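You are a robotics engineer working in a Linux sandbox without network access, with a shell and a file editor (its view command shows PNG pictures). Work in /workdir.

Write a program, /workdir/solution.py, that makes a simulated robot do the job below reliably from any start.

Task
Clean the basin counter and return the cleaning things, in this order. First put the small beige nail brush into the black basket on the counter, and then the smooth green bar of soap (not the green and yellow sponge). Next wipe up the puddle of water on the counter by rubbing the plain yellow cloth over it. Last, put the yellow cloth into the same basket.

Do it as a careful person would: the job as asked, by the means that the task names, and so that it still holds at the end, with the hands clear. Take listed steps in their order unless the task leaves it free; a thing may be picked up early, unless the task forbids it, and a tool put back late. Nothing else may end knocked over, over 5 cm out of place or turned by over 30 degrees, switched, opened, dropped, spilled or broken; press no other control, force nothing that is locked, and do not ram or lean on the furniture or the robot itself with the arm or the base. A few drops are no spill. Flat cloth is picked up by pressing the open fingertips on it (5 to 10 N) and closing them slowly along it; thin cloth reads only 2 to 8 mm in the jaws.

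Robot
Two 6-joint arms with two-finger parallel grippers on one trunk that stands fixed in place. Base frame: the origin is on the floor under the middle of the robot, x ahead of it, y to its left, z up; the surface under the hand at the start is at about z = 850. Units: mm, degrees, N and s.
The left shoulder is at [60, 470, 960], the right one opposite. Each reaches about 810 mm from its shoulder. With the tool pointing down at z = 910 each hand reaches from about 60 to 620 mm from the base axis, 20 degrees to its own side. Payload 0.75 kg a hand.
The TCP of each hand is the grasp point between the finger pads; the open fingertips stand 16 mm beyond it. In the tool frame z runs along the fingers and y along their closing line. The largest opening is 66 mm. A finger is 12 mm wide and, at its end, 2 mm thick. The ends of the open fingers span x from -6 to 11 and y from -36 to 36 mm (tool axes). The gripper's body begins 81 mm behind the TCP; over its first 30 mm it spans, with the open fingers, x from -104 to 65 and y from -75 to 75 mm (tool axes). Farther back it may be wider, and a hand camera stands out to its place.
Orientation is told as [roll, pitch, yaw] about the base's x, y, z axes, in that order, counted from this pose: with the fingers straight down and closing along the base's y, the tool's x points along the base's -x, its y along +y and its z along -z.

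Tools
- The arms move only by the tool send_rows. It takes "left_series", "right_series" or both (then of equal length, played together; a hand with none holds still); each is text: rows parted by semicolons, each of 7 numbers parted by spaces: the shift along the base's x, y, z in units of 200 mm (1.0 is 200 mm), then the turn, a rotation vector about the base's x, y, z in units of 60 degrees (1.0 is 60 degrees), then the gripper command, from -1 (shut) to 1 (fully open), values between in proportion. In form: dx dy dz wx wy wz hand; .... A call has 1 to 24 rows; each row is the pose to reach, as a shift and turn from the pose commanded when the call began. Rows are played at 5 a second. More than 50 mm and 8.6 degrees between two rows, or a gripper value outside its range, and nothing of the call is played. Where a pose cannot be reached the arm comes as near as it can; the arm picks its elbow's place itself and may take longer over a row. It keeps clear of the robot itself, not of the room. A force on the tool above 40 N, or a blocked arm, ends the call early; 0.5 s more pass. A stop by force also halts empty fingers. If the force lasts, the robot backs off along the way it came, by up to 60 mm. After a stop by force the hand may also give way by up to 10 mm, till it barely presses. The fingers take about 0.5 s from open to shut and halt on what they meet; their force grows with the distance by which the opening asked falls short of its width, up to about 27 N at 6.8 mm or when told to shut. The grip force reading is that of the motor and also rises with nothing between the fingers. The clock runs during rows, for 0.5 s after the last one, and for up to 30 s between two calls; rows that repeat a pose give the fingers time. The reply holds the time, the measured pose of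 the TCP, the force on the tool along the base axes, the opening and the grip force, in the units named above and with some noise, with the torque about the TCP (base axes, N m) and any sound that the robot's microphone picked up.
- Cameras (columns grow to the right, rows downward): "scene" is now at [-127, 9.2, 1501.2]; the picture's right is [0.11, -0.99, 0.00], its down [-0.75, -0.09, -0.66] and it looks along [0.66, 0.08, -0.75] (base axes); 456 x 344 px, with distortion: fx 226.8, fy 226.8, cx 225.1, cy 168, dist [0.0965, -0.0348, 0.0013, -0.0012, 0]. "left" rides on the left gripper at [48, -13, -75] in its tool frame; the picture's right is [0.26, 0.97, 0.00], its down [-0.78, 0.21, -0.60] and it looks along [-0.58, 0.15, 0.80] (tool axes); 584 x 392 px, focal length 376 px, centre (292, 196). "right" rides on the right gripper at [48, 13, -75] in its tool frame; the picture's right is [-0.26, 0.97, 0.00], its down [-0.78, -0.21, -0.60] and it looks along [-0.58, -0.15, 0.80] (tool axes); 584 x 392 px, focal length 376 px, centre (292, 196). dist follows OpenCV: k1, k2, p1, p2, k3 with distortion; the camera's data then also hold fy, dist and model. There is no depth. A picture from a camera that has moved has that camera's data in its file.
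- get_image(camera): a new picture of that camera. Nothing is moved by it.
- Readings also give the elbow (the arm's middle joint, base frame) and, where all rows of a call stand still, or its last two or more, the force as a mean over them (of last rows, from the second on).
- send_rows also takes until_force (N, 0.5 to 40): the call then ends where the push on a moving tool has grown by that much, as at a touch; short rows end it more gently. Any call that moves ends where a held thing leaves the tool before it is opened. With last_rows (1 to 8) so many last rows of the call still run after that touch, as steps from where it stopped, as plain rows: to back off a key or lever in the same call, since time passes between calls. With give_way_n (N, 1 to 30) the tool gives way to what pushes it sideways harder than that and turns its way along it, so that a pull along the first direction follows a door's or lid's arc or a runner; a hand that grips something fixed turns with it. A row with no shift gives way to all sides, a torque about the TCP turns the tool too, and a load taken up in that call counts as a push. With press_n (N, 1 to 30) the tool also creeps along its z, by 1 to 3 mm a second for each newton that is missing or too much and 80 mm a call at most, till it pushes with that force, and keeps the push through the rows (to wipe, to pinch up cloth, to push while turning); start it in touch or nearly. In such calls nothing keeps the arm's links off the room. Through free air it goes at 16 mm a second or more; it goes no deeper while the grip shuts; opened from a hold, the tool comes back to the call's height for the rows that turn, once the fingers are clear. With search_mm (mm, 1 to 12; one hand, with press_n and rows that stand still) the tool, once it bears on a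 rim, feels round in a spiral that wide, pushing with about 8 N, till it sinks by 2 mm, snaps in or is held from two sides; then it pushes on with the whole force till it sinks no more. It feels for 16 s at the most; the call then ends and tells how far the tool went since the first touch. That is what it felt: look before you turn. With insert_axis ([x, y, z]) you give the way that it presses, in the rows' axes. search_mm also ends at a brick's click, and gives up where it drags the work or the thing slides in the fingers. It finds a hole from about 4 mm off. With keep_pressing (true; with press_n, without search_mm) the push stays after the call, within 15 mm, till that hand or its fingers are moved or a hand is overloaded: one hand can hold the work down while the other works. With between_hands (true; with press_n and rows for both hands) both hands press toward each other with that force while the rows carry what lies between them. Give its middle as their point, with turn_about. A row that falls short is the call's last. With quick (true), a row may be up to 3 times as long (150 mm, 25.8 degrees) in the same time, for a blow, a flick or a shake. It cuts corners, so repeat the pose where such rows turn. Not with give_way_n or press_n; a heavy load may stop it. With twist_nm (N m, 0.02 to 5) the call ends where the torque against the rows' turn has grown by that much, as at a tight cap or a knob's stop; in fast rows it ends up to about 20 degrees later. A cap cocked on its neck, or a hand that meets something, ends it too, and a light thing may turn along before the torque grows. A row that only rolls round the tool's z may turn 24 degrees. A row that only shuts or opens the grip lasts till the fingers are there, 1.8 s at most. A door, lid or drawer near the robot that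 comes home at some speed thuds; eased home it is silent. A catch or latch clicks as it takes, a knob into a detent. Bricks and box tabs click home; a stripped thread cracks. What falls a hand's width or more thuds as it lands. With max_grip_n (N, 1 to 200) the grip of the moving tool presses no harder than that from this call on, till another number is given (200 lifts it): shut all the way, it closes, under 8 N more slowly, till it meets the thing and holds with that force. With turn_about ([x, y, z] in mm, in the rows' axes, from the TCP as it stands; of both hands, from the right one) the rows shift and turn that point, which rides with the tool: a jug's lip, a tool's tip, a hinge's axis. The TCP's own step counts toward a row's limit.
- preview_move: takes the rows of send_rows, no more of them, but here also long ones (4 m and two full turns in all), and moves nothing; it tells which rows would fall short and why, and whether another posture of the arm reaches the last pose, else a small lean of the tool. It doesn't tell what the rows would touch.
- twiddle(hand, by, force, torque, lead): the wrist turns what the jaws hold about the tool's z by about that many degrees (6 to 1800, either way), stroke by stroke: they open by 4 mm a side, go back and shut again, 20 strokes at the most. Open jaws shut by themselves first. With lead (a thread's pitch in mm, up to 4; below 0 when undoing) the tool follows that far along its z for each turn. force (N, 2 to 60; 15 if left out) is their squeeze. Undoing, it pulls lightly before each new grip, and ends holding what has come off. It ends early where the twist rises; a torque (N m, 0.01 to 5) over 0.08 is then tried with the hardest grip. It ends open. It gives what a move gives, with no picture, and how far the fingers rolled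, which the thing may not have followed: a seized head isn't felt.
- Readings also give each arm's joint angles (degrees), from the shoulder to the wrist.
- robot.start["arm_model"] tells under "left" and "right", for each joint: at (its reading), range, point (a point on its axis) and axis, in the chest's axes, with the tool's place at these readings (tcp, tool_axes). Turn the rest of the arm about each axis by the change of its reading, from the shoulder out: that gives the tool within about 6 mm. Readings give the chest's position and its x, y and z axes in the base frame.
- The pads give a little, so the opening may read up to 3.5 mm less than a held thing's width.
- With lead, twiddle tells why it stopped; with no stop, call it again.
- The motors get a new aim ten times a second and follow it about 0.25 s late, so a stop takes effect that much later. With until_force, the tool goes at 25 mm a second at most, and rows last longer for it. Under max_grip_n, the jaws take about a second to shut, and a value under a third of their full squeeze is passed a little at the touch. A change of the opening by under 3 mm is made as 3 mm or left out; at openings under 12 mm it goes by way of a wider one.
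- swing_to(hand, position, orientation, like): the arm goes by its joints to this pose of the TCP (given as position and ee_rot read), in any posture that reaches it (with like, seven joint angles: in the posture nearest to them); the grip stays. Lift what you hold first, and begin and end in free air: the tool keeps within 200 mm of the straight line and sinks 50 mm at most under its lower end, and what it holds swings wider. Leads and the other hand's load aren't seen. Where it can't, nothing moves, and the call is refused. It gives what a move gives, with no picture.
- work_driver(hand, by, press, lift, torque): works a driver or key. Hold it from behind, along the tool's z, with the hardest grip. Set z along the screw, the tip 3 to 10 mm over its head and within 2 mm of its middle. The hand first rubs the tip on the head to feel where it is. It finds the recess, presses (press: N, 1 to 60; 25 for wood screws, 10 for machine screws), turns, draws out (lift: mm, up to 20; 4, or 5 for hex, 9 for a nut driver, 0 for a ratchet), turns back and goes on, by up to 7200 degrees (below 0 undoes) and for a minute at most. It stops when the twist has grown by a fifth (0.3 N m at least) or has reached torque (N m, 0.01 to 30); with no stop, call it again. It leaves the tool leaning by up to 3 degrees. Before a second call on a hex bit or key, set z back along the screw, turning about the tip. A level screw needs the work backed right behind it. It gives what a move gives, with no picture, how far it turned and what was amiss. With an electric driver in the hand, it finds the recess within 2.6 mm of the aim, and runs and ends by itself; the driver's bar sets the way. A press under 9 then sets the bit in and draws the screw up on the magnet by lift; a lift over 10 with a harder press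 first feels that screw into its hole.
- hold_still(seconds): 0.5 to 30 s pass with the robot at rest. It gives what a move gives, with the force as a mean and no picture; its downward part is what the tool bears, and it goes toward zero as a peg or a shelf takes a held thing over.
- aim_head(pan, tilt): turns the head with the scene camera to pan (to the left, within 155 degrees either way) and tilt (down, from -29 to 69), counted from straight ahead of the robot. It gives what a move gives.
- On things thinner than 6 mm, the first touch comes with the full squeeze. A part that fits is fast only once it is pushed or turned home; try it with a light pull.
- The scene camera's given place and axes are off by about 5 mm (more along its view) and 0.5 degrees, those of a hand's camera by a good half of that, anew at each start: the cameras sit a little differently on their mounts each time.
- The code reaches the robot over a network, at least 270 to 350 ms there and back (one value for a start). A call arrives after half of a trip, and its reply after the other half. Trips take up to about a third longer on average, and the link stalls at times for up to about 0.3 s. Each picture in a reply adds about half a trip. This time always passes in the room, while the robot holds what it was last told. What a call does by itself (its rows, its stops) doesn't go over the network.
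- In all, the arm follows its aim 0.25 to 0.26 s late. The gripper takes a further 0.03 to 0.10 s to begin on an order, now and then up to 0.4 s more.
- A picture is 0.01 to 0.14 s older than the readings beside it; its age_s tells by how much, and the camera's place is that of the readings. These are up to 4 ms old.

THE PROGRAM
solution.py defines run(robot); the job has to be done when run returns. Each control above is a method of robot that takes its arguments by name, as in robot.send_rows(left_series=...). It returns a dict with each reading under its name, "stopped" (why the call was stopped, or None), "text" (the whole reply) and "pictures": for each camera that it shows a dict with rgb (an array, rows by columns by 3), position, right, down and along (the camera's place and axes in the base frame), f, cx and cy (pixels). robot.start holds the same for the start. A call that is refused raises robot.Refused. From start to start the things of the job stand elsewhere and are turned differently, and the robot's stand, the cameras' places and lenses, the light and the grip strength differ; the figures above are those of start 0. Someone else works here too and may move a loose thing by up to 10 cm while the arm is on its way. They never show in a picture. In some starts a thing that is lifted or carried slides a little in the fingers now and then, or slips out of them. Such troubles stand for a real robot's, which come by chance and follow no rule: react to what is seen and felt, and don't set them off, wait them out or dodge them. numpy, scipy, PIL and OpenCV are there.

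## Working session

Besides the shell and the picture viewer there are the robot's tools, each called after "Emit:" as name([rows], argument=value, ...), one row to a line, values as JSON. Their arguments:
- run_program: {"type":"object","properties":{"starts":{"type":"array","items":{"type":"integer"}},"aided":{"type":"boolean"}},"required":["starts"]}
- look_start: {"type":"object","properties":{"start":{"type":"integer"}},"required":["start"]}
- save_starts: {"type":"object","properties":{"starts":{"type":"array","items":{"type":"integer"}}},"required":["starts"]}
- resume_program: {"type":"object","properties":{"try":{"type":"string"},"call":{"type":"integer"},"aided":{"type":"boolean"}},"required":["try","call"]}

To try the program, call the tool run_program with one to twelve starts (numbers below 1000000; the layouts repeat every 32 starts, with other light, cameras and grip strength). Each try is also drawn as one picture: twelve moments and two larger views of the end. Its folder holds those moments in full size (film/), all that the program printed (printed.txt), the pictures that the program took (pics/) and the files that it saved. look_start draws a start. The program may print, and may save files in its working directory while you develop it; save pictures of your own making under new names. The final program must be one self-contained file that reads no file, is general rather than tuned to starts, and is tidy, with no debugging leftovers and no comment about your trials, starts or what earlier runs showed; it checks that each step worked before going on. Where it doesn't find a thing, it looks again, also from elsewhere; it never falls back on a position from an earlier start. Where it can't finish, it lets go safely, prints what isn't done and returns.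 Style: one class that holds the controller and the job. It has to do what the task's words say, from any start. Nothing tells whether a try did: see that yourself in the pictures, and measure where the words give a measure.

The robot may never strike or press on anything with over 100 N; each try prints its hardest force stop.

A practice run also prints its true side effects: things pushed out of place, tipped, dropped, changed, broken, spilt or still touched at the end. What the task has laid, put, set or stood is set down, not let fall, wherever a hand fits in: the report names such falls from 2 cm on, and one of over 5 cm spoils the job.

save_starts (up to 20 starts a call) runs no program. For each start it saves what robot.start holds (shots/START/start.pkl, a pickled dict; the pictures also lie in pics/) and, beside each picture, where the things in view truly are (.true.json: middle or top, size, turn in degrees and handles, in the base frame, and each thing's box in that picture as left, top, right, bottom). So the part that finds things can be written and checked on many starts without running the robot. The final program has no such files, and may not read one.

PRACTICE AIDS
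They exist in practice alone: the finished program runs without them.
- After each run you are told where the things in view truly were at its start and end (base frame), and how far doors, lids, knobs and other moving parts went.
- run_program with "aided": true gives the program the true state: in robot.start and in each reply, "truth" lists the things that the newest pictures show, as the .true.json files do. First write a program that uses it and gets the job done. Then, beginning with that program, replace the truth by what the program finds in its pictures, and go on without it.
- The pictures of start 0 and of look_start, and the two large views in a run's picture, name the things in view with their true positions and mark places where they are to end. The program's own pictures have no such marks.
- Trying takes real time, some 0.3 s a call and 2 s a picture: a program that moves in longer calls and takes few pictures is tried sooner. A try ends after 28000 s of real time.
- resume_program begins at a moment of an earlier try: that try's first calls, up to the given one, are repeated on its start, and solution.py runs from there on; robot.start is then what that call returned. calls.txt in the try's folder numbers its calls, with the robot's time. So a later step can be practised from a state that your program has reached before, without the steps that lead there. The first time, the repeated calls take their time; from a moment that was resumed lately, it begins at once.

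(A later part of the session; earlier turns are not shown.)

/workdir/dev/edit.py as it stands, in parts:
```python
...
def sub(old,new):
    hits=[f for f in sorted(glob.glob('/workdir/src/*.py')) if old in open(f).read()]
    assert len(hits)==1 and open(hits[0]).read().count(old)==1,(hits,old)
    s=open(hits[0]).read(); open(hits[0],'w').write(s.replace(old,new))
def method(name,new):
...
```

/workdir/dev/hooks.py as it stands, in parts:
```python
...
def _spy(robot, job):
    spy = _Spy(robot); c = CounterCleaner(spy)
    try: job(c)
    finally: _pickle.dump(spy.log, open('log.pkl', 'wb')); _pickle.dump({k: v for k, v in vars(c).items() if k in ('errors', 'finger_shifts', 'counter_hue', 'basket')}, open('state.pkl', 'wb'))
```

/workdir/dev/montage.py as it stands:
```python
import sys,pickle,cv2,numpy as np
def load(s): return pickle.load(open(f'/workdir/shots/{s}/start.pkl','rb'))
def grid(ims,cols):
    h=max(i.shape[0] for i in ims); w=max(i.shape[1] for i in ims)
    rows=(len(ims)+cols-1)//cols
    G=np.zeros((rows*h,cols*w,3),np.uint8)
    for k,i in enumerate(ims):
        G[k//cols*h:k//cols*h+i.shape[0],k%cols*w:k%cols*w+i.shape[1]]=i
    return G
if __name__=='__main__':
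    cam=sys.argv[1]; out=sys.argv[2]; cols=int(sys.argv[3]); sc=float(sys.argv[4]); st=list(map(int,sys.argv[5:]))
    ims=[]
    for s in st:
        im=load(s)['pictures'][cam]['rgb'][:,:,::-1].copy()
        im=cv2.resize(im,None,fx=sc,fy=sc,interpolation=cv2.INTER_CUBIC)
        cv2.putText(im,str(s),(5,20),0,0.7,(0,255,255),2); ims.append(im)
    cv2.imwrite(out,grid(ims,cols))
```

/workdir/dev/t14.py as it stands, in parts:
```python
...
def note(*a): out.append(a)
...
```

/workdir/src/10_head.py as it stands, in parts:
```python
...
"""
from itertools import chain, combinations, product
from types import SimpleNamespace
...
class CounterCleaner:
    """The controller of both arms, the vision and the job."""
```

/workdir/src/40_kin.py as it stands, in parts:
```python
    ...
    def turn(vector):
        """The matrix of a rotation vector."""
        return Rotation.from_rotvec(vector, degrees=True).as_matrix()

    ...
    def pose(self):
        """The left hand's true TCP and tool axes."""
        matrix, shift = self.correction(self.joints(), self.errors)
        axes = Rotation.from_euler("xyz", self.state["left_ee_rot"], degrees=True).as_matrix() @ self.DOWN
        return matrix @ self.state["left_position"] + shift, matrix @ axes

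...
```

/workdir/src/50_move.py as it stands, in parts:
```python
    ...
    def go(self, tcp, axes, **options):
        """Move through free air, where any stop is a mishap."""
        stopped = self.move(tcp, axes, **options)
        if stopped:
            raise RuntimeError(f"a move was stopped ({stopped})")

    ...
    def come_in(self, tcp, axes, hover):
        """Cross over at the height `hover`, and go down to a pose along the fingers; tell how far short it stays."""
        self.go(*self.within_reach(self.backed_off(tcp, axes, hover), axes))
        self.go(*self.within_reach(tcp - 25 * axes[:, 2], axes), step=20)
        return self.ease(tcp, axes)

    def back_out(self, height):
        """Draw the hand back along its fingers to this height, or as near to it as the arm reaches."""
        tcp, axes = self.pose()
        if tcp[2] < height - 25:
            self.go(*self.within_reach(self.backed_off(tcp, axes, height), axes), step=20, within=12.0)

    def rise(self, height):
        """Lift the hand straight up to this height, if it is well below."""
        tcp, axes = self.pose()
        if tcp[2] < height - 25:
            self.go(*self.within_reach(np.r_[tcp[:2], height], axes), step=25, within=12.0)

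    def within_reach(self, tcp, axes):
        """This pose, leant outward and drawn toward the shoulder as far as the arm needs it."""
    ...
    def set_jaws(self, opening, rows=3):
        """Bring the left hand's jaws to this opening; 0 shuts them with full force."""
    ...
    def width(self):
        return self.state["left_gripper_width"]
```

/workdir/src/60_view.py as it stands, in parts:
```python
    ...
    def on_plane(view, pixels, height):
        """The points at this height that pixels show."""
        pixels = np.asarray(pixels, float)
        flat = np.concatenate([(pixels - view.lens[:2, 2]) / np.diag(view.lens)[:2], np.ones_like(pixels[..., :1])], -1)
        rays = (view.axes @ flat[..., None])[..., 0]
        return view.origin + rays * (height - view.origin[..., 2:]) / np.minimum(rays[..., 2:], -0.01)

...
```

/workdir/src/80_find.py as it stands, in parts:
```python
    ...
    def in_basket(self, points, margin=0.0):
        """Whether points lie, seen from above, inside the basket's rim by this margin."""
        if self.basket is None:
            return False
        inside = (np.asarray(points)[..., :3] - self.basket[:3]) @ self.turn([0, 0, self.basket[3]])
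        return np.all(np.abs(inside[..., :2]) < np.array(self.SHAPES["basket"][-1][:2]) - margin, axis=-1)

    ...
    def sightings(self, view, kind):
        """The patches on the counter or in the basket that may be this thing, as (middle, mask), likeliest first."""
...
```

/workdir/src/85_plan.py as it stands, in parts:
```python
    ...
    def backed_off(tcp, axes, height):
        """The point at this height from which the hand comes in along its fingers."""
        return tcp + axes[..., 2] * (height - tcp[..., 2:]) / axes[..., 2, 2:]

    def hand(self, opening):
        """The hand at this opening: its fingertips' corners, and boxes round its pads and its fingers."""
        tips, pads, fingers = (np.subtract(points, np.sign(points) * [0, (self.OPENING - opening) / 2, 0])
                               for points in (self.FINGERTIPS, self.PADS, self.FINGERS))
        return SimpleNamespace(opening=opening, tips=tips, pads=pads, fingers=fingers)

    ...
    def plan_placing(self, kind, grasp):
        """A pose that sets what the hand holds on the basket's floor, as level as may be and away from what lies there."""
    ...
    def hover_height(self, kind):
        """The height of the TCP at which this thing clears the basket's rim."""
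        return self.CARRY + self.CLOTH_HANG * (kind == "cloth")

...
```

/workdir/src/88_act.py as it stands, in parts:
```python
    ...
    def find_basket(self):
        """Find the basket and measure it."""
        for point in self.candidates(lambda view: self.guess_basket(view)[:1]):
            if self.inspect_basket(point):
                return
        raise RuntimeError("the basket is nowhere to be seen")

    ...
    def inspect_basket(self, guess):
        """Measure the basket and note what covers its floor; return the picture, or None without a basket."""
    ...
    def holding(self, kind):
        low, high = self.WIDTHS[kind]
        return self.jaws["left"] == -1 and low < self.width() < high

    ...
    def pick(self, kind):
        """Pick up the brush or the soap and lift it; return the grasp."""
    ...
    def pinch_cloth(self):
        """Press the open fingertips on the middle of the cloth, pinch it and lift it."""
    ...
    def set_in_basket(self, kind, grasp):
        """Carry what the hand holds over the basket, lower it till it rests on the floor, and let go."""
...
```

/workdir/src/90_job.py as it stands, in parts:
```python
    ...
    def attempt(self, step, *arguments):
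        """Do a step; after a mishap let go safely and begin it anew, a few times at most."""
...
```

```bash
cd /workdir; cat src/85_plan.py src/88_act.py
```

```text
    # ------------------------------------------------------------------ planning

    def basket_points(self):
        """Points all over the basket's wall, rim and handles."""
        handles = [(side * x, y, 142) for side in (-1, 1) for x in (178, 192) for y in range(-60, 61, 20)]
        return self.placed(np.r_[self.rings(self.BASKET_WALL, 64), handles], self.basket)

    @staticmethod
    def gaps(tcps, frames, points, boxes):
        """For each pose of the hand, how near any of the points comes to boxes that ride with the tool."""
        nearest = np.full(len(tcps), 200.0)
        if len(points):
            seen = ((points - tcps[:, None]) @ frames).astype(np.float32)
            for low, high in np.float32(boxes):
                outside = np.maximum(np.maximum(low - seen, seen - high), 0)
                nearest = np.minimum(nearest, np.sqrt((outside ** 2).sum(axis=2).min(axis=1)))
        return nearest

    @staticmethod
    def backed_off(tcp, axes, height):
        """The point at this height from which the hand comes in along its fingers."""
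        return tcp + axes[..., 2] * (height - tcp[..., 2:]) / axes[..., 2, 2:]

    def hand(self, opening):
        """The hand at this opening: its fingertips' corners, and boxes round its pads and its fingers."""
        tips, pads, fingers = (np.subtract(points, np.sign(points) * [0, (self.OPENING - opening) / 2, 0])
                               for points in (self.FINGERTIPS, self.PADS, self.FINGERS))
        return SimpleNamespace(opening=opening, tips=tips, pads=pads, fingers=fingers)

    def choose(self, hand, tcps, frames, costs, hover):
        """The index of the cheapest pose that clears the basket and is reached from the height `hover`, or None."""
        starts = self.backed_off(tcps, frames, hover)
        wrists = np.array([starts, tcps]) - self.WRIST_TO_TCP * frames[:, :, 2]
        reach = np.linalg.norm(wrists - self.shoulder, axis=2).max(axis=0)
        costs = costs + 0.02 * np.maximum(reach - self.WRIST_REACH + 25, 0) ** 2
        left = np.flatnonzero(reach < self.WRIST_REACH)
        room = self.gaps(tcps[left], frames[left], self.basket_points(), np.r_[hand.fingers, self.BODY])
        left, room = left[room > 4], room[room > 4]
        for i in left[np.argsort(costs[left] + 0.15 * np.maximum(22 - room, 0) ** 2)][:150]:
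            if all(self.posture(tcp, frames[i]) is not None for tcp in (tcps[i], starts[i])):
                self.note("chosen", tcps[i].round(1), Rotation.from_matrix(frames[i] @ self.DOWN).as_euler("xyz", degrees=True).round(), "room", room[left == i].round(), "reach", reach[i].round(), "cost", costs[i].round(1))
                return i
        return None

    def clutter_cost(self, hand, tcps, frames, clutter):
        """A dislike of poses in which the fingertips or the hand's body come down on other things."""
        near = clutter[np.linalg.norm(clutter - tcps.mean(axis=0), axis=1) < 150]
        return (3 * np.maximum(6 - self.gaps(tcps, frames, near, hand.pads), 0)
                + 5 * np.maximum(8 - self.gaps(tcps, frames, near[::3] + [0, 0, 18], self.BODY), 0))

    def straight_from(self, place):
        """The height from which the hand has to come down straight: near the basket, from above its rim."""
        return self.CARRY if self.in_basket(place, -90) else place[2] + 85

    def twist_cost(self, headings, point):
        """A mild dislike of headings that wind the wrist far round."""
        return 8 * (np.abs((headings - self.bearing(point) + 180) % 360 - 180) / 100) ** 4

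    def plan_grasp(self, thing, clutter):
        """A grasp across the brush or the soap, as upright as room and reach allow, or None."""
        place, (body, solid) = thing.place, self.rolled(thing.kind, thing.roll)
        hand = self.hand(min(np.ptp(body[:, 1]) + 16, self.OPENING))
        height, most = solid[:, 2].mean(), self.MOST_ROLL[thing.kind]
        half_turn, skew, pitch, roll, shift = np.transpose(list(product(
            (0, 180), range(-14, 15, 7), range(-20, 36, 5), range(-most, most + 1, 4), range(-14, 15, 7))))
        headings = place[3] + half_turn + skew
        frames = self.attitude(headings, pitch, roll)
        middles = self.placed(np.c_[shift, 0 * shift, np.full(len(shift), height)], place)
        lowest = middles[:, 2] + (frames @ hand.tips.T)[:, 2].min(axis=1)
        depth = np.minimum((lowest - place[2]) / -frames[:, 2, 2], 5.0)
        tcps = middles + depth[:, None] * frames[:, :, 2]
        costs = (1.8 / most * roll ** 2 + 0.01 * pitch ** 2 + 0.07 * skew ** 2 + 0.03 * shift ** 2
                 + self.twist_cost(headings, place) + self.clutter_cost(hand, tcps, frames, clutter))
        i = self.choose(hand, tcps, frames, costs, self.straight_from(place))
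        if i is None:
            return None
        held = (body - [shift[i], 0, height]) @ self.attitude(half_turn[i], pitch[i]) - [0, 0, depth[i]]
        return SimpleNamespace(hand=hand, tcp=tcps[i], axes=frames[i], pitch=pitch[i], held=held,
                               on_ground=depth[i] < 5)

    def plan_slide(self, thing, clutter):
        """A pose of the shut fingertips on a thing's far edge, and a shift away from the basket or toward the arm."""
        place, body = thing.place, self.placed(self.rolled(thing.kind, thing.roll)[0], thing.place)
        if self.in_basket(place, -90):
            wall = self.placed(self.rings(self.BASKET_WALL[:1], 200), self.basket)
            away = (place[:3] - wall[np.linalg.norm(wall - place[:3], axis=1).argmin()]) * [1, 1, 0]
        else:
            away = (self.shoulder - place[:3]) * [1, 1, 0]
        away /= np.linalg.norm(away)
        flat = (body - place[:3]) * [1, 1, 0]
        edge = -(flat @ away)[np.abs(np.cross(flat, away)[:, 2]) < 14].min()
        headings, pitch, roll, inset = np.transpose(list(product(
            range(-180, 180, 20), range(-20, 46, 5), range(-42, 43, 6), (2, 8, 14))))
        frames, hand = self.attitude(headings, pitch, roll), self.hand(0)
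        tcps = np.r_[place[:2], body[:, 2].max()] - (edge - inset)[:, None] * away - 16 * frames[:, :, 2]
        costs = (0.01 * (pitch ** 2 + roll ** 2) + 2 * inset + self.twist_cost(headings, place)
                 + self.clutter_cost(hand, tcps, frames, clutter))
        i = self.choose(hand, tcps, frames, costs, self.straight_from(place))
        if i is None:
            raise RuntimeError(f"the hand cannot get at the {thing.kind}")
        return tcps[i], frames[i], 35 * away

    def plan_placing(self, kind, grasp):
        """A pose that sets what the hand holds on the basket's floor, as level as may be and away from what lies there."""
        x, y, quarter, pitch, roll = np.transpose(list(product(
            range(-90, 91, 10), range(-48, 49, 12), (0, 90, 180, 270), (-10, 0, 10, 20, 30), (-10, 0, 10))))
        headings = self.basket[3] + quarter
        frames = self.attitude(headings, pitch, roll)
        lowest = (frames @ np.r_[grasp.held, grasp.hand.tips].T)[:, 2].min(axis=1)
        tcps = self.placed(np.c_[x, y, self.BASKET_FLOOR - lowest], self.basket)
        costs = 0.03 * roll ** 2 + 0.02 * (pitch - grasp.pitch) ** 2 + self.twist_cost(headings, self.basket)
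        if kind == "cloth":
            costs += 0.01 * (x ** 2 + y ** 2)
        else:
            load = [(grasp.held.min(axis=0), grasp.held.max(axis=0)), *grasp.hand.fingers[:2]]
            free = self.gaps(tcps, frames, self.occupied, load)
            wall = self.gaps(tcps, frames, self.placed(self.rings(self.BASKET_WALL[:1]), self.basket), load)
            costs += (-0.15 * np.minimum(free, 100) + 0.1 * np.maximum(15 - free, 0) ** 2 + 4 * (quarter % 180 == 0)
                      + 0.2 * np.maximum(15 - wall, 0) ** 2)
        i = self.choose(grasp.hand, tcps, frames, costs, self.hover_height(kind))
        if i is None:
            raise RuntimeError("the hand cannot get into the basket")
        return tcps[i], frames[i]

    def hover_height(self, kind):
        """The height of the TCP at which this thing clears the basket's rim."""
        return self.CARRY + self.CLOTH_HANG * (kind == "cloth")

    def vantage(self, target, heading, distance, pitch=0.0, roll=0.0, hand="left"):
        """A pose in reach, and high enough for the basket, from which a hand's camera looks at a point."""
        for lean, nearer in product((0, 5, 10, -5, 15, 20, -10, 25, 30, -15), (1.0, 0.9)):
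            axes = self.attitude(heading, pitch + lean, roll)
            tcp = target - axes @ (self.CAMERA_AT[hand] + nearer * distance * self.SIGHT[hand])
            tcp[2] = max(tcp[2], self.CARRY)
            if self.posture(tcp, axes, hand) is not None:
                return tcp, axes
        raise RuntimeError(f"the {hand} hand cannot look at {np.round(target)}")

    # ------------------------------------------------------------------ looking for things

    def look_at(self, target, distance=330.0, heading=None, pitch=-5.0, roll=0.0):
        """Bring the left hand's camera over a point and take a picture."""
        heading = self.bearing(target) if heading is None else heading
        self.go(*self.vantage(np.r_[target[:2], self.TOP], heading, distance, pitch, roll))
        return self.look("left")

    def survey(self):
        """Look over the counter from many postures, and calibrate the left arm on these pictures."""
        self.state = self.robot.aim_head(pan=35, tilt=48)
        views = []
        for sideways, nearer in ((0, 0), (-90, 20), (-180, 20)):
            views += [self.look_at((x, y + sideways), distance - nearer, *lean) for x, y, distance, *lean in self.SURVEY]
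            if self.calibrate(views[-2 * len(self.SURVEY):]):
                return
        raise RuntimeError("the arm could not calibrate itself on the counter")

    def candidates(self, rough_places):
        """Points worth a close look: those that the head camera suggests, then others all over the counter."""
        for aside in (None, *self.LOOKOUTS):
            if aside:
                self.go(aside, self.attitude(self.bearing(aside), 10))
            yield from rough_places(self.look("scene"))[:2]
        if self.basket is not None:
            yield self.basket
        yield from map(np.array, self.SEARCH)

    def find(self, kind, *hints):
        """Find the brush, the soap or the cloth, and return a picture of the left hand that shows it well."""
        for point in chain(hints, self.candidates(lambda view: [middle for middle, _ in self.sightings(view, kind)])):
            for _ in range(3):
                view = self.look_at(point)
                seen = self.sightings(view, kind)
                if not seen:
                    break
                point, aimed = seen[0][0], point
                if np.linalg.norm(point[:2] - aimed[:2]) < 40:
                    return view
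        raise RuntimeError(f"the {kind} is nowhere to be seen")

    def find_basket(self):
        """Find the basket and measure it."""
        for point in self.candidates(lambda view: self.guess_basket(view)[:1]):
            if self.inspect_basket(point):
                return
        raise RuntimeError("the basket is nowhere to be seen")

    def look_into_basket(self, guess):
        """Take a picture of the left hand from high above the basket."""
        self.go(*self.vantage(np.r_[guess[:2], self.TOP + 50], self.bearing(guess), 420))
        return self.look("left")

    def inspect_basket(self, guess):
        """Measure the basket and note what covers its floor; return the picture, or None without a basket."""
        for _ in range(3):
            view = self.look_into_basket(guess)
            place = self.measure_basket(view)
            if place is None:
                return None
            guess, aimed = place, guess
            if np.linalg.norm(place[:2] - aimed[:2]) < 70:
                break
        self.basket, self.basket_picture = place, self.look("scene")
        floor = self.placed(np.array(list(product(range(-126, 127, 9), range(-90, 91, 9), [18]))), place)
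        covered = cv2.blur((view.free & ~self.coloured(view, "basket")).astype(np.float32), (7, 7))
        spots = self.pixels(view, floor).astype(np.float32)[None]
        self.occupied = floor[cv2.remap(covered, spots, None, cv2.INTER_LINEAR)[0] > 0.6]
        return view

    def basket_moved(self):
        """Whether the basket has left its place: a change in the head camera's view, borne out by the hand's."""
        views = self.basket_picture, self.look("scene")
        hull = self.silhouette(views[0], self.rings(self.SHAPES["basket"]), self.basket)
        near = cv2.fillConvexPoly(np.zeros(views[0].free.shape, np.uint8), hull.astype(np.int32), 1)
        things = np.any([self.coloured(view, kind) for view in views for kind in self.AREAS], axis=0)
        unclear = self.morph(things | ~views[0].free | ~views[1].free, cv2.MORPH_DILATE, 7)
        changed = (self.morph(near, cv2.MORPH_DILATE, 25) & ~unclear & (np.abs(views[0].light - views[1].light) > 0.6)
                   & (self.coloured(views[0], "basket") != self.coloured(views[1], "basket")))
        self.note("basket change", self.morph(changed, cv2.MORPH_OPEN, 3).sum(), near.sum())
        if self.morph(changed, cv2.MORPH_OPEN, 3).sum() < 0.025 * near.sum():
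            return False
        pose = self.pose()
        place = self.measure_basket(self.look_into_basket(self.basket))
        self.go(*pose, step=25, within=5.0)
        return not self.same_place(self.basket, place, 8)

    def find_puddle(self):
        """The counter's points under the puddle, as the left hand's camera measures them."""
        def rough_places(view):
            puddle = self.puddle(view)
            return [] if puddle is None else [puddle.mean(axis=0)]
        for point in self.candidates(rough_places):
            for _ in range(3):
                puddle = self.puddle(self.look_at(point, 300))
                if puddle is None:
                    break
                point, aimed = puddle.mean(axis=0), point
                if np.linalg.norm(point[:2] - aimed[:2]) < 30:
                    return puddle
        raise RuntimeError("the puddle is nowhere to be seen")

    # ------------------------------------------------------------------ picking and placing

    def holding(self, kind):
        low, high = self.WIDTHS[kind]
        return self.jaws["left"] == -1 and low < self.width() < high

    def clutter(self, view, kind):
        """Points of the other things that a view shows, at a height at which they would be in the fingers' way."""
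        others = np.any([self.coloured(view, other) for other in self.AREAS], axis=0)
        others &= ~self.morph(self.sightings(view, kind)[0][1], cv2.MORPH_DILATE, 7)
        return self.on_plane(view, np.argwhere(others[::6, ::6])[:, ::-1] * 6, self.TOP + 18)

    def straddle(self, kind):
        """Bring the open fingers down on both sides of the brush or the soap; return the grasp."""
        view = self.find(kind)
        for tolerance in (8, 10, 12, 15, 18):
            thing = self.measure(view, kind)
            if thing is None:
                raise RuntimeError(f"the {kind} is not where it was seen")
            grasp = self.plan_grasp(thing, self.clutter(view, kind))
            if grasp is None:
                self.slide(*self.plan_slide(thing, self.clutter(view, kind)))
            else:
                self.come_in(grasp.tcp - 50 * grasp.axes[:, 2], grasp.axes, self.CARRY)
                place = self.measure_again(self.look("left"), thing)
                if self.same_place(thing.place, place, tolerance):
                    break
                self.back_out(self.CARRY)
            view = self.find(kind, thing.place)
        else:
            raise RuntimeError(f"the {kind} does not come to lie where it can be grasped")
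        grasp.tcp = grasp.tcp + np.r_[place[:2] - thing.place[:2], 0]
        self.set_jaws(grasp.hand.opening)
        if self.ease(grasp.tcp - 2 * grasp.on_ground * grasp.axes[:, 2], grasp.axes) > 10:
            raise RuntimeError(f"the fingers met something beside the {kind}")
        return grasp

    def slide(self, tcp, axes, shift):
        """Press the shut fingertips on a thing at this pose, and draw it along."""
        self.set_jaws(0)
        self.come_in(tcp, axes, self.CARRY)
        self.play([[0] * 6] * 6, press_n=3)
        self.go(self.pose()[0] + shift, axes, step=4, press_n=3)
        self.back_out(self.CARRY)
        self.set_jaws(self.OPENING)

    def pick(self, kind):
        """Pick up the brush or the soap and lift it; return the grasp."""
        grasp = self.straddle(kind)
        self.picked_at = grasp.tcp + [0, 0, 2], grasp.axes
        if grasp.on_ground:
            self.press_and_shut(3, 8)
        else:
            self.set_jaws(0, rows=5)
        if not self.holding(kind):
            raise RuntimeError(f"the fingers missed the {kind}")
        self.back_out(self.CARRY)
        return grasp

    def pinch_cloth(self):
        """Press the open fingertips on the middle of the cloth, pinch it and lift it."""
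        view = self.find("cloth")
        for _ in range(4):
            middle, mask = self.sightings(view, "cloth")[0]
            spots = np.argwhere(mask[::4, ::4]) * 4
            points = self.on_plane(view, spots[:, ::-1], self.TOP + 10)
            room = cv2.distanceTransform(self.morph(mask, cv2.MORPH_CLOSE, 15).astype(np.uint8), cv2.DIST_L2, 3)[tuple(spots.T)]
            spot = points[np.argmax(np.minimum(room, 36) - 0.4 * np.linalg.norm(points - points.mean(axis=0), axis=1))]
            headings, pitch = np.transpose(list(product(range(-180, 180, 15), (0, 5, 10, 20))))
            frames = self.attitude(headings, pitch)
            tcps = np.tile(np.r_[spot[:2], self.TOP + 20 + self.BASKET_FLOOR * self.in_basket(spot)], (len(frames), 1))
            off = sum(np.linalg.norm(points[:, :2] - (tcps + side * frames[:, :, 1])[:, None, :2], axis=2).min(axis=1)
                      for side in (-45, -33, 33, 45))
            i = self.choose(self.hand(self.OPENING), tcps, frames,
                            0.05 * pitch ** 2 + off + 3 * self.twist_cost(headings, spot), self.straight_from(spot))
            if i is None:
                raise RuntimeError("the hand cannot get at the cloth")
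            self.come_in(tcps[i] - 70 * frames[i, :, 2], frames[i], self.CARRY)
            close = self.look("left")
            column, row = self.pixels(close, spot).round().astype(int)
            self.note("cloth under", self.coloured(close, "cloth")[max(row - 50, 0):row + 60, column - 70:column + 70].mean())
            if self.coloured(close, "cloth")[max(row - 50, 0):row + 60, column - 70:column + 70].mean() > 0.6:
                break
            self.back_out(self.CARRY)
            view = self.find("cloth")
        else:
            raise RuntimeError("the cloth does not keep its place")
        self.ease(tcps[i], frames[i])
        self.picked_at = tcps[i] + [0, 0, 15], frames[i]
        self.press_and_shut(6, 14)
        self.back_out(self.CARRY)
        if not self.cloth_in_hand():
            raise RuntimeError("the fingers missed the cloth")

    def cloth_in_hand(self):
        """Whether the jaws hold something and the left camera sees yellow round their tips."""
        view = self.look("left")
        column, row = self.pixels(view, self.pose()[0] + [0, 0, -30]).round().astype(int)
        share = self.coloured(view, "cloth")[:max(row, 0) + 40, column - 100:column + 100].mean()
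        self.note("cloth in hand", self.width(), share, column, row)
        return self.holding("cloth") and share > 0.1

    def set_in_basket(self, kind, grasp):
        """Carry what the hand holds over the basket, lower it till it rests on the floor, and let go."""
        tcp, axes = self.plan_placing(kind, grasp)
        hover = self.hover_height(kind)
        self.rise(hover)
        self.go(self.backed_off(tcp, axes, hover), axes, step=25, within=5.0)
        if not self.holding(kind):
            raise RuntimeError(f"the {kind} slipped out")
        if self.basket_moved():
            self.basket = None
            raise RuntimeError("the basket was moved")
        self.go(tcp - 65 * axes[:, 2], axes, step=15)
        if self.ease(tcp, axes) > 45:
            raise RuntimeError(f"the {kind} met something on its way down")
        self.set_jaws(grasp.hand.opening, rows=5)
        self.back_out(self.CARRY)
        self.set_jaws(self.OPENING)

    def let_go(self):
        """Set what the hand holds back where it was picked up, open the hand and lift it clear."""
        if self.jaws["left"] == -1 and self.width() > self.WIDTHS["cloth"][0]:
            tcp, axes = self.picked_at
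            if np.linalg.norm(self.pose()[0] - tcp) > 30:
                self.back_out(self.CARRY)
                self.come_in(tcp, axes, self.CARRY)
        self.set_jaws(self.OPENING)
        self.back_out(self.CARRY)
```

```bash
cd /workdir; cat src/89_wipe.py src/90_job.py dev/hooks.py dev/full.py dev/build.sh dev/forceslide.py
```

```text
    # ------------------------------------------------------------------ wiping

    def glance(self, pose):
        """A picture of the right hand's camera from this pose, after which that hand makes room again."""
        self.go(*pose, hand="right")
        view = self.look("right")
        self.go(pose[0] + [0, -200, 40], pose[1], hand="right")
        return view

    def set_watch(self, puddle):
        """Choose where the right hand's camera watches the puddle from, and note how far off it maps it."""
        middle = puddle.mean(axis=0)
        self.go(self.LOOKOUTS[1], self.attitude(0, 10))
        for heading, distance in ((80, 400), (65, 380), (95, 430)):
            pose = self.vantage(middle, heading, distance, 15, hand="right")
            seen = self.puddle(self.glance(pose))
            if seen is not None and np.linalg.norm(seen.mean(axis=0) - middle) < 90:
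                self.watch = SimpleNamespace(pose=pose, middle=middle, offset=seen.mean(axis=0) - middle)
                return
        raise RuntimeError("the right hand's camera does not see the puddle")

    def water_left(self):
        """The wet points round where the puddle was."""
        wet, shown = self.water(self.glance(self.watch.pose))
        points = self.map_points(np.stack(np.indices(wet.shape)[::-1], -1)) - self.watch.offset
        distance = np.linalg.norm(points - self.watch.middle, axis=2)
        self.note("water", (wet & (distance < 130)).sum(), shown[distance < 60].mean().round(2))
        if shown[distance < 60].mean() < 0.8:
            raise RuntimeError("the wiped place is hidden from the right hand's camera")
        return points[wet & (distance < 130)]

    def lean_to_reach(self, point):
        """Tool axes, leant outward no more than needed, with which the hand gets to a point and up from it."""
        outward = self.turn([0, 0, self.bearing(point)])[:, 0]
        for lean in range(0, 41, 5):
            axes = self.turn(np.cross(outward, [0, 0, lean])) @ self.attitude(0)
            if all(self.posture(tcp, axes) is not None for tcp in (point, self.backed_off(point, axes, self.CARRY))):
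                return axes
        raise RuntimeError(f"the left hand cannot reach {np.round(point)}")

    def rub(self, wet):
        """Press the cloth on the counter and rub it to and fro over these points, along the counter's edge."""
        low, high = wet.min(axis=0), wet.max(axis=0)
        lanes = np.linspace(low[0], high[0], 2 * int((high[0] - low[0]) / 30 + 1) + 1)
        ends = high[1] + 25, low[1] - 25
        axes = self.lean_to_reach(np.array([high[0] + 5, ends[1] - 5, self.TOP + 22]))
        self.note("rub lean", np.degrees(np.arccos(-axes[2, 2])).round(), low.round(), high.round())
        self.come_in(np.array([lanes[0], ends[0], self.TOP + 22]), axes, self.CARRY)
        self.play([[0] * 6] * 8, press_n=self.WIPE_FORCE)
        for i, x in enumerate(np.r_[lanes, lanes[-1]]):
            self.go([x, ends[(i + 1) % 2], self.pose()[0][2]], axes, step=12, press_n=self.WIPE_FORCE)
            self.note("rub", self.pose()[0].round(1))
            if not self.holding("cloth"):
                raise RuntimeError("the cloth slipped out")
        self.back_out(self.CARRY)

    def wipe(self):
        """Rub the cloth over the puddle till no water is seen any more."""
        if self.watch is None:
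            self.wet = self.find_puddle()
            self.set_watch(self.wet)
        self.pinch_cloth()
        for _ in range(5):
            self.rub(self.wet)
            self.go(self.backed_off(*self.picked_at, self.CARRY), self.attitude(0))
            wet = self.water_left()
            if len(wet) < 30:
                return
            self.wet = wet
        raise RuntimeError("water is still left")

    # ------------------------------------------------------------------ the job

    def put_away(self, kind):
        """Put the brush or the soap into the basket, and see that it lies there."""
        if self.basket is None:
            self.find_basket()
        self.set_in_basket(kind, self.pick(kind))
        view = self.inspect_basket(self.basket)
        if view is None or not any(self.in_basket(middle, 20) for middle, _ in self.sightings(view, kind)):
            raise RuntimeError(f"the {kind} is not seen in the basket")

    def attempt(self, step, *arguments):
        """Do a step; after a mishap let go safely and begin it anew, a few times at most."""
        for tries_left in reversed(range(self.TRIES)):
            try:
                return step(*arguments)
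            except (RuntimeError, self.robot.Refused) as mishap:
                print(f"Mishap: {mishap}.")
                self.note("MISHAP", mishap)
                self.let_go()
                if not tries_left:
                    raise

    def put_cloth_away(self):
        """Put the cloth into the basket, and see that all of it lies there."""
        if self.basket is None:
            self.find_basket()
        if not self.holding("cloth"):
            self.pinch_cloth()
        self.set_in_basket("cloth", SimpleNamespace(hand=self.hand(self.OPENING), pitch=0.0, held=np.array([(0, 0, 55.0)])))
        view = self.inspect_basket(self.basket)
        if view is None or not any(self.in_basket(middle, 20) for middle, _ in self.sightings(view, "cloth")):
            raise RuntimeError("the cloth is not seen in the basket")

    def run(self):
        """Do the steps in their order, and stop at one that cannot be done."""
        steps = [("look over the counter", self.survey),
                 ("put the nail brush into the basket", self.put_away, "brush"),
                 ("put the soap into the basket", self.put_away, "soap"),
                 ("wipe up the puddle", self.wipe),
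                 ("put the cloth into the basket", self.put_cloth_away)]
        try:
            while steps:
                self.attempt(*steps[0][1:])
                steps.pop(0)
            print("All done.")
        except (RuntimeError, self.robot.Refused):
            print("Not done: " + "; ".join(step[0] for step in steps) + ".")


import pickle as _pickle
class _Spy:
    def __init__(s, robot):
        s._r = robot; s.start = robot.start; s.Refused = robot.Refused; s.log = [('start', robot.start)]; s.out = open('moves.txt', 'w'); s.notes = []
    def __getattr__(s, name):
        def call(**kw):
            import sys
            f = sys._getframe(1); names = []
            while f and len(names) < 7:
                names.append(f.f_code.co_name); f = f.f_back
            tag = '<'.join([n for n in names if n not in ('play', 'move', 'look', 'run', '<module>', '<listcomp>', '<lambda>')][:2])
            l = getattr(s._r, name)(**kw); l['kw'] = kw; s.log.append((tag, l)); h = 'right' if 'right_series' in kw else 'left'
            if 'left_position' in l:
                print(len(s.log) - 1, tag, h[0], l['clock'], l[h + '_position'], l[h + '_ee_rot'], 'F', l[h + '_wrist_force'], 'w', l[h + '_gripper_width'], l[h + '_finger_force'], 'q3', l[h + '_joint angles'][3], {k: v for k, v in kw.items() if 'series' not in k} or '', (l['stopped'] or '')[:90],
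                      [x for x in l['text'].split('\n') if not x.startswith(('left_', 'right_', 'chest', 'head', 'clock')) and 'allow a turn' not in x] or '', file=s.out, flush=True)
            return l
        return call
def _note(self, *a):
    print('   #', len(self.robot.log) - 1, *a, file=self.robot.out, flush=True)
CounterCleaner.note = _note
def _spy(robot, job):
    spy = _Spy(robot); c = CounterCleaner(spy)
    try: job(c)
    finally: _pickle.dump(spy.log, open('log.pkl', 'wb')); _pickle.dump({k: v for k, v in vars(c).items() if k in ('errors', 'finger_shifts', 'counter_hue', 'basket')}, open('state.pkl', 'wb'))
def run(robot): _spy(robot,lambda c: c.run())
cd /workdir; cat src/*.py dev/hooks.py ${1:-dev/full.py} > solution.py; python -c "import solution"
_pg=CounterCleaner.plan_grasp
def _forced(self,thing,clutter):
    done=self.__dict__.setdefault('_done',set())
    if thing.kind not in done and len(self.robot.log)>0 and not (thing.kind=='brush' and abs(thing.place[0]-421)<12):
        done.add(thing.kind); return None
    return _pg(self,thing,clutter)
CounterCleaner.plan_grasp=_forced
def job(c):
    c.survey(); c.attempt(c.put_away,'brush'); c.attempt(c.put_away,'soap')
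def run(robot): _spy(robot,job)
```

```bash
cd /workdir; cat dev/edit.py; ls runs | tail -12; ls runs/016_start14 ; cat dev/mv.sh; cat dev/show.py; cat dev/offline.py
```

```text
import glob
def sub(old,new):
    hits=[f for f in sorted(glob.glob('/workdir/src/*.py')) if old in open(f).read()]
    assert len(hits)==1 and open(hits[0]).read().count(old)==1,(hits,old)
    s=open(hits[0]).read(); open(hits[0],'w').write(s.replace(old,new))
def method(name,new):
    import re
    for f in sorted(glob.glob('/workdir/src/*.py')):
        s=open(f).read()
        m=re.search(r'((?:    @\w+\n)?    def '+name+r'\(.*?\n)(?=\n    (?:@|def |# ---)|\n*\Z)',s,re.S)
        if m:
            open(f,'w').write(s[:m.start()]+new.lstrip('\n')+s[m.end():]); return
    raise SystemExit('no '+name)
018_start26
019_start14
019_start15
019_start26
019_start27
019_start28
019_start29
019_start30
019_start31
020_start13
020_start20
020_start29
calls.txt
film
film.png
log.pkl
moves.txt
pics
printed.txt
solution.py
state.pkl
# usage: mv.sh run from to
awk -v a=${2:-0} -v b=${3:-9999} '{n=($1=="#")?$2:$1} n>=a && n<=b' /workdir/runs/$1/moves.txt | sed 's/left_//g; s/np.float64//g; s/ q3 [0-9.]*//; s/^ *//; s/  */ /g' | cut -c1-${4:-170}
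import pickle,sys,cv2,numpy as np
sys.path.insert(0,'/workdir/dev')
from montage import grid
run=sys.argv[1]; cols=int(sys.argv[2]); sc=float(sys.argv[3]); sel=sys.argv[4:]
L=pickle.load(open(run+'/log.pkl','rb')); ims=[]
for i,(t,r) in enumerate(L):
    for c,p in r.get('pictures',{}).items():
        if i==0 or (sel and c not in sel and str(i) not in sel and not any('-' in x and int(x.split('-')[0])<=i<=int(x.split('-')[1]) for x in sel)): continue
        im=p['rgb'][:,:,::-1].copy()
        if c=='scene': im=cv2.resize(im,(520,392),interpolation=cv2.INTER_CUBIC)
        im=(255*(im/255.)**.75).astype(np.uint8)
        im=cv2.resize(im,None,fx=sc,fy=sc,interpolation=cv2.INTER_AREA if sc<1 else cv2.INTER_CUBIC)
        cv2.putText(im,f'{i} {t}',(3,14),0,.45,(0,255,255),1); ims.append(im)
cv2.imwrite('/workdir/dev/m1.png',grid(ims,cols))
import pickle,sys,glob,importlib.util,numpy as np,cv2,os
from types import SimpleNamespace as NS
sys.path.insert(0,'/workdir/dev')
from montage import grid
src=''.join(open(f).read() for f in sorted(glob.glob('/workdir/src/*.py')))
M={}; exec(compile(src,'src','exec'),M); CC=M['CounterCleaner']
CC.note=lambda s,*a: print('   #',*a) if getattr(s,'verbose',0) else None
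class Fake:
    class Refused(Exception): pass
    def get_image(s,camera): return s.next
class Run:
    def __init__(s,d):
        s.d=d; s.L=pickle.load(open(d+'/log.pkl','rb')); f=Fake(); f.start=s.L[0][1]; s.f=f; s.c=CC(f)
        st=pickle.load(open(d+'/state.pkl','rb'))
        for k in ('errors','finger_shifts','counter_hue'): setattr(s.c,k,st[k])
        s.st=st
        s.n=int(d.split('start')[-1])
        s.T=truth(s.n)
    def view(s,i):
        j=i
        while 'left_position' not in s.L[j][1]: j-=1
        s.c.state=s.L[j][1]; s.f.next=s.L[i][1]
        return s.c.look(list(s.L[i][1]['pictures'])[0])
    def pics(s,cam=None): return [i for i,(t,r) in enumerate(s.L) if i and r.get('pictures') and (cam is None or cam in r['pictures'])]
def truth(n):
    import json
    T={}
    for f in glob.glob(f'/workdir/shots/{n%32}/pics/*.true.json'):
        j=json.load(open(f)); j=j if isinstance(j,list) else j.get('things',j)
        for t in j:
            if 'centre' in t: T[t['name']]=t
    return T
def bgr(v,g=.75): return (255*(v.rgb[:,:,::-1].clip(0,255)/255.)**g).astype(np.uint8).copy()
def runs(*pats): return [Run(d) for p in pats for d in sorted(glob.glob('/workdir/runs/'+p),key=lambda d:int(d.split('start')[-1]))]
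```

```bash
cd /workdir; cp -r src old/src_020; cat > dev/e21.py <<'EOF'
from edit import *
sub('from itertools import','from contextlib import suppress\nfrom itertools import')
method('let_go','''
    def let_go(self):
        """Set what the hand holds back where it was picked up, lift the hand clear and open it."""
        for _ in range(3):
            with suppress(RuntimeError, self.robot.Refused):
                if self.jaws["left"] == -1 and self.width() > self.WIDTHS["cloth"][0]:
                    if np.linalg.norm(self.pose()[0] - self.picked_at[0]) > 30:
                        self.back_out(self.CARRY)
                        self.come_in(*self.picked_at, self.CARRY)
                    self.set_jaws(self.OPENING)
                self.back_out(self.CARRY)
                break
        self.set_jaws(self.OPENING)
''')
method('put_away','''
    def check_in_basket(self, kind):
        """Look into the basket, and see that the thing lies wholly within its rim."""
        view = self.inspect_basket(self.basket)
        rim = self.TOP + self.SHAPES["basket"][-1][3]
        for middle, mask in self.sightings(view, kind) if view else []:
            within_rim = self.in_basket(self.on_plane(view, np.argwhere(mask)[:, ::-1], rim), 3)
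            self.note("within rim", within_rim.mean())
            if self.in_basket(middle, 20) and within_rim.mean() > 0.97:
                return
        raise RuntimeError(f"the {kind} is not seen in the basket")

    def put_away(self, kind):
        """Put the brush or the soap into the basket."""
        if self.basket is None:
            self.find_basket()
        self.set_in_basket(kind, self.pick(kind))
        self.check_in_basket(kind)

    def put_cloth_away(self):
        """Put the cloth into the basket."""
        if self.basket is None:
            self.find_basket()
        if not self.holding("cloth"):
            self.pinch_cloth()
        grasp = SimpleNamespace(hand=self.hand(self.OPENING), pitch=0.0, held=np.array([(0, 0, 55.0)]))
        self.set_in_basket("cloth", grasp)
        self.check_in_basket("cloth")
''')
s=open('/workdir/src/90_job.py').read()
s=s[:s.index('    def attempt(')]+'''    def attempt(self, step, *arguments):
        """Do a step; after a mishap let go safely and begin it anew, a few times at most. Tell whether it is done."""
        for _ in range(self.TRIES):
            try:
                step(*arguments)
                return True
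            except Exception as mishap:
                print(f"Mishap: {mishap}.")
                self.note("MISHAP", repr(mishap))
                self.let_go()
        return False

    def run(self):
        """Do the steps in their order, and stop at one that cannot be done."""
        steps = [("look over the counter", self.survey),
                 ("put the nail brush into the basket", self.put_away, "brush"),
                 ("put the soap into the basket", self.put_away, "soap"),
                 ("wipe up the puddle", self.wipe),
                 ("put the cloth into the basket", self.put_cloth_away)]
        while steps and self.attempt(*steps[0][1:]):
            steps.pop(0)
        print("Not done: " + "; ".join(step[0] for step in steps) + "." if steps else "All done.")
'''
open('/workdir/src/90_job.py','w').write(s)
EOF
cd dev && python e21.py; cd ..
cat > dev/drop.py <<'EOF'
_sib=CounterCleaner.set_in_basket
def _slip(self):
    self.set_jaws(self.OPENING,rows=1); self.set_jaws(0); raise RuntimeError('test drop')
def _dropper(self,kind,grasp):
    done=self.__dict__.setdefault('_done',set())
    if kind not in done and kind in KINDS:
        done.add(kind)
        rng=np.random.default_rng(int(abs(self.robot.start['left_position'][0])*1000)+len(done))
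        f=rng.choice(FRACS)
        tcp,axes=self.plan_placing(kind,grasp); hover=self.hover_height(kind); self.rise(hover)
        goal=self.backed_off(tcp,axes,hover); now,ax=self.pose()
        self.note('TEST DROP',kind,f); print('test drop',kind,f)
        if f==1: self.go(goal,axes)
        else: self.go(*self.within_reach(now+f*(goal-now),self.turn([rng.uniform(-12,12),rng.uniform(-12,12),0])@ax))
        _slip(self)
    return _sib(self,kind,grasp)
CounterCleaner.set_in_basket=_dropper
KINDS=('brush','cloth'); FRACS=[0,0.3,0.55,1]
def run(robot): _spy(robot,lambda c: c.run())
EOF
sh dev/build.sh dev/drop.py
```

```text
(no output)
```

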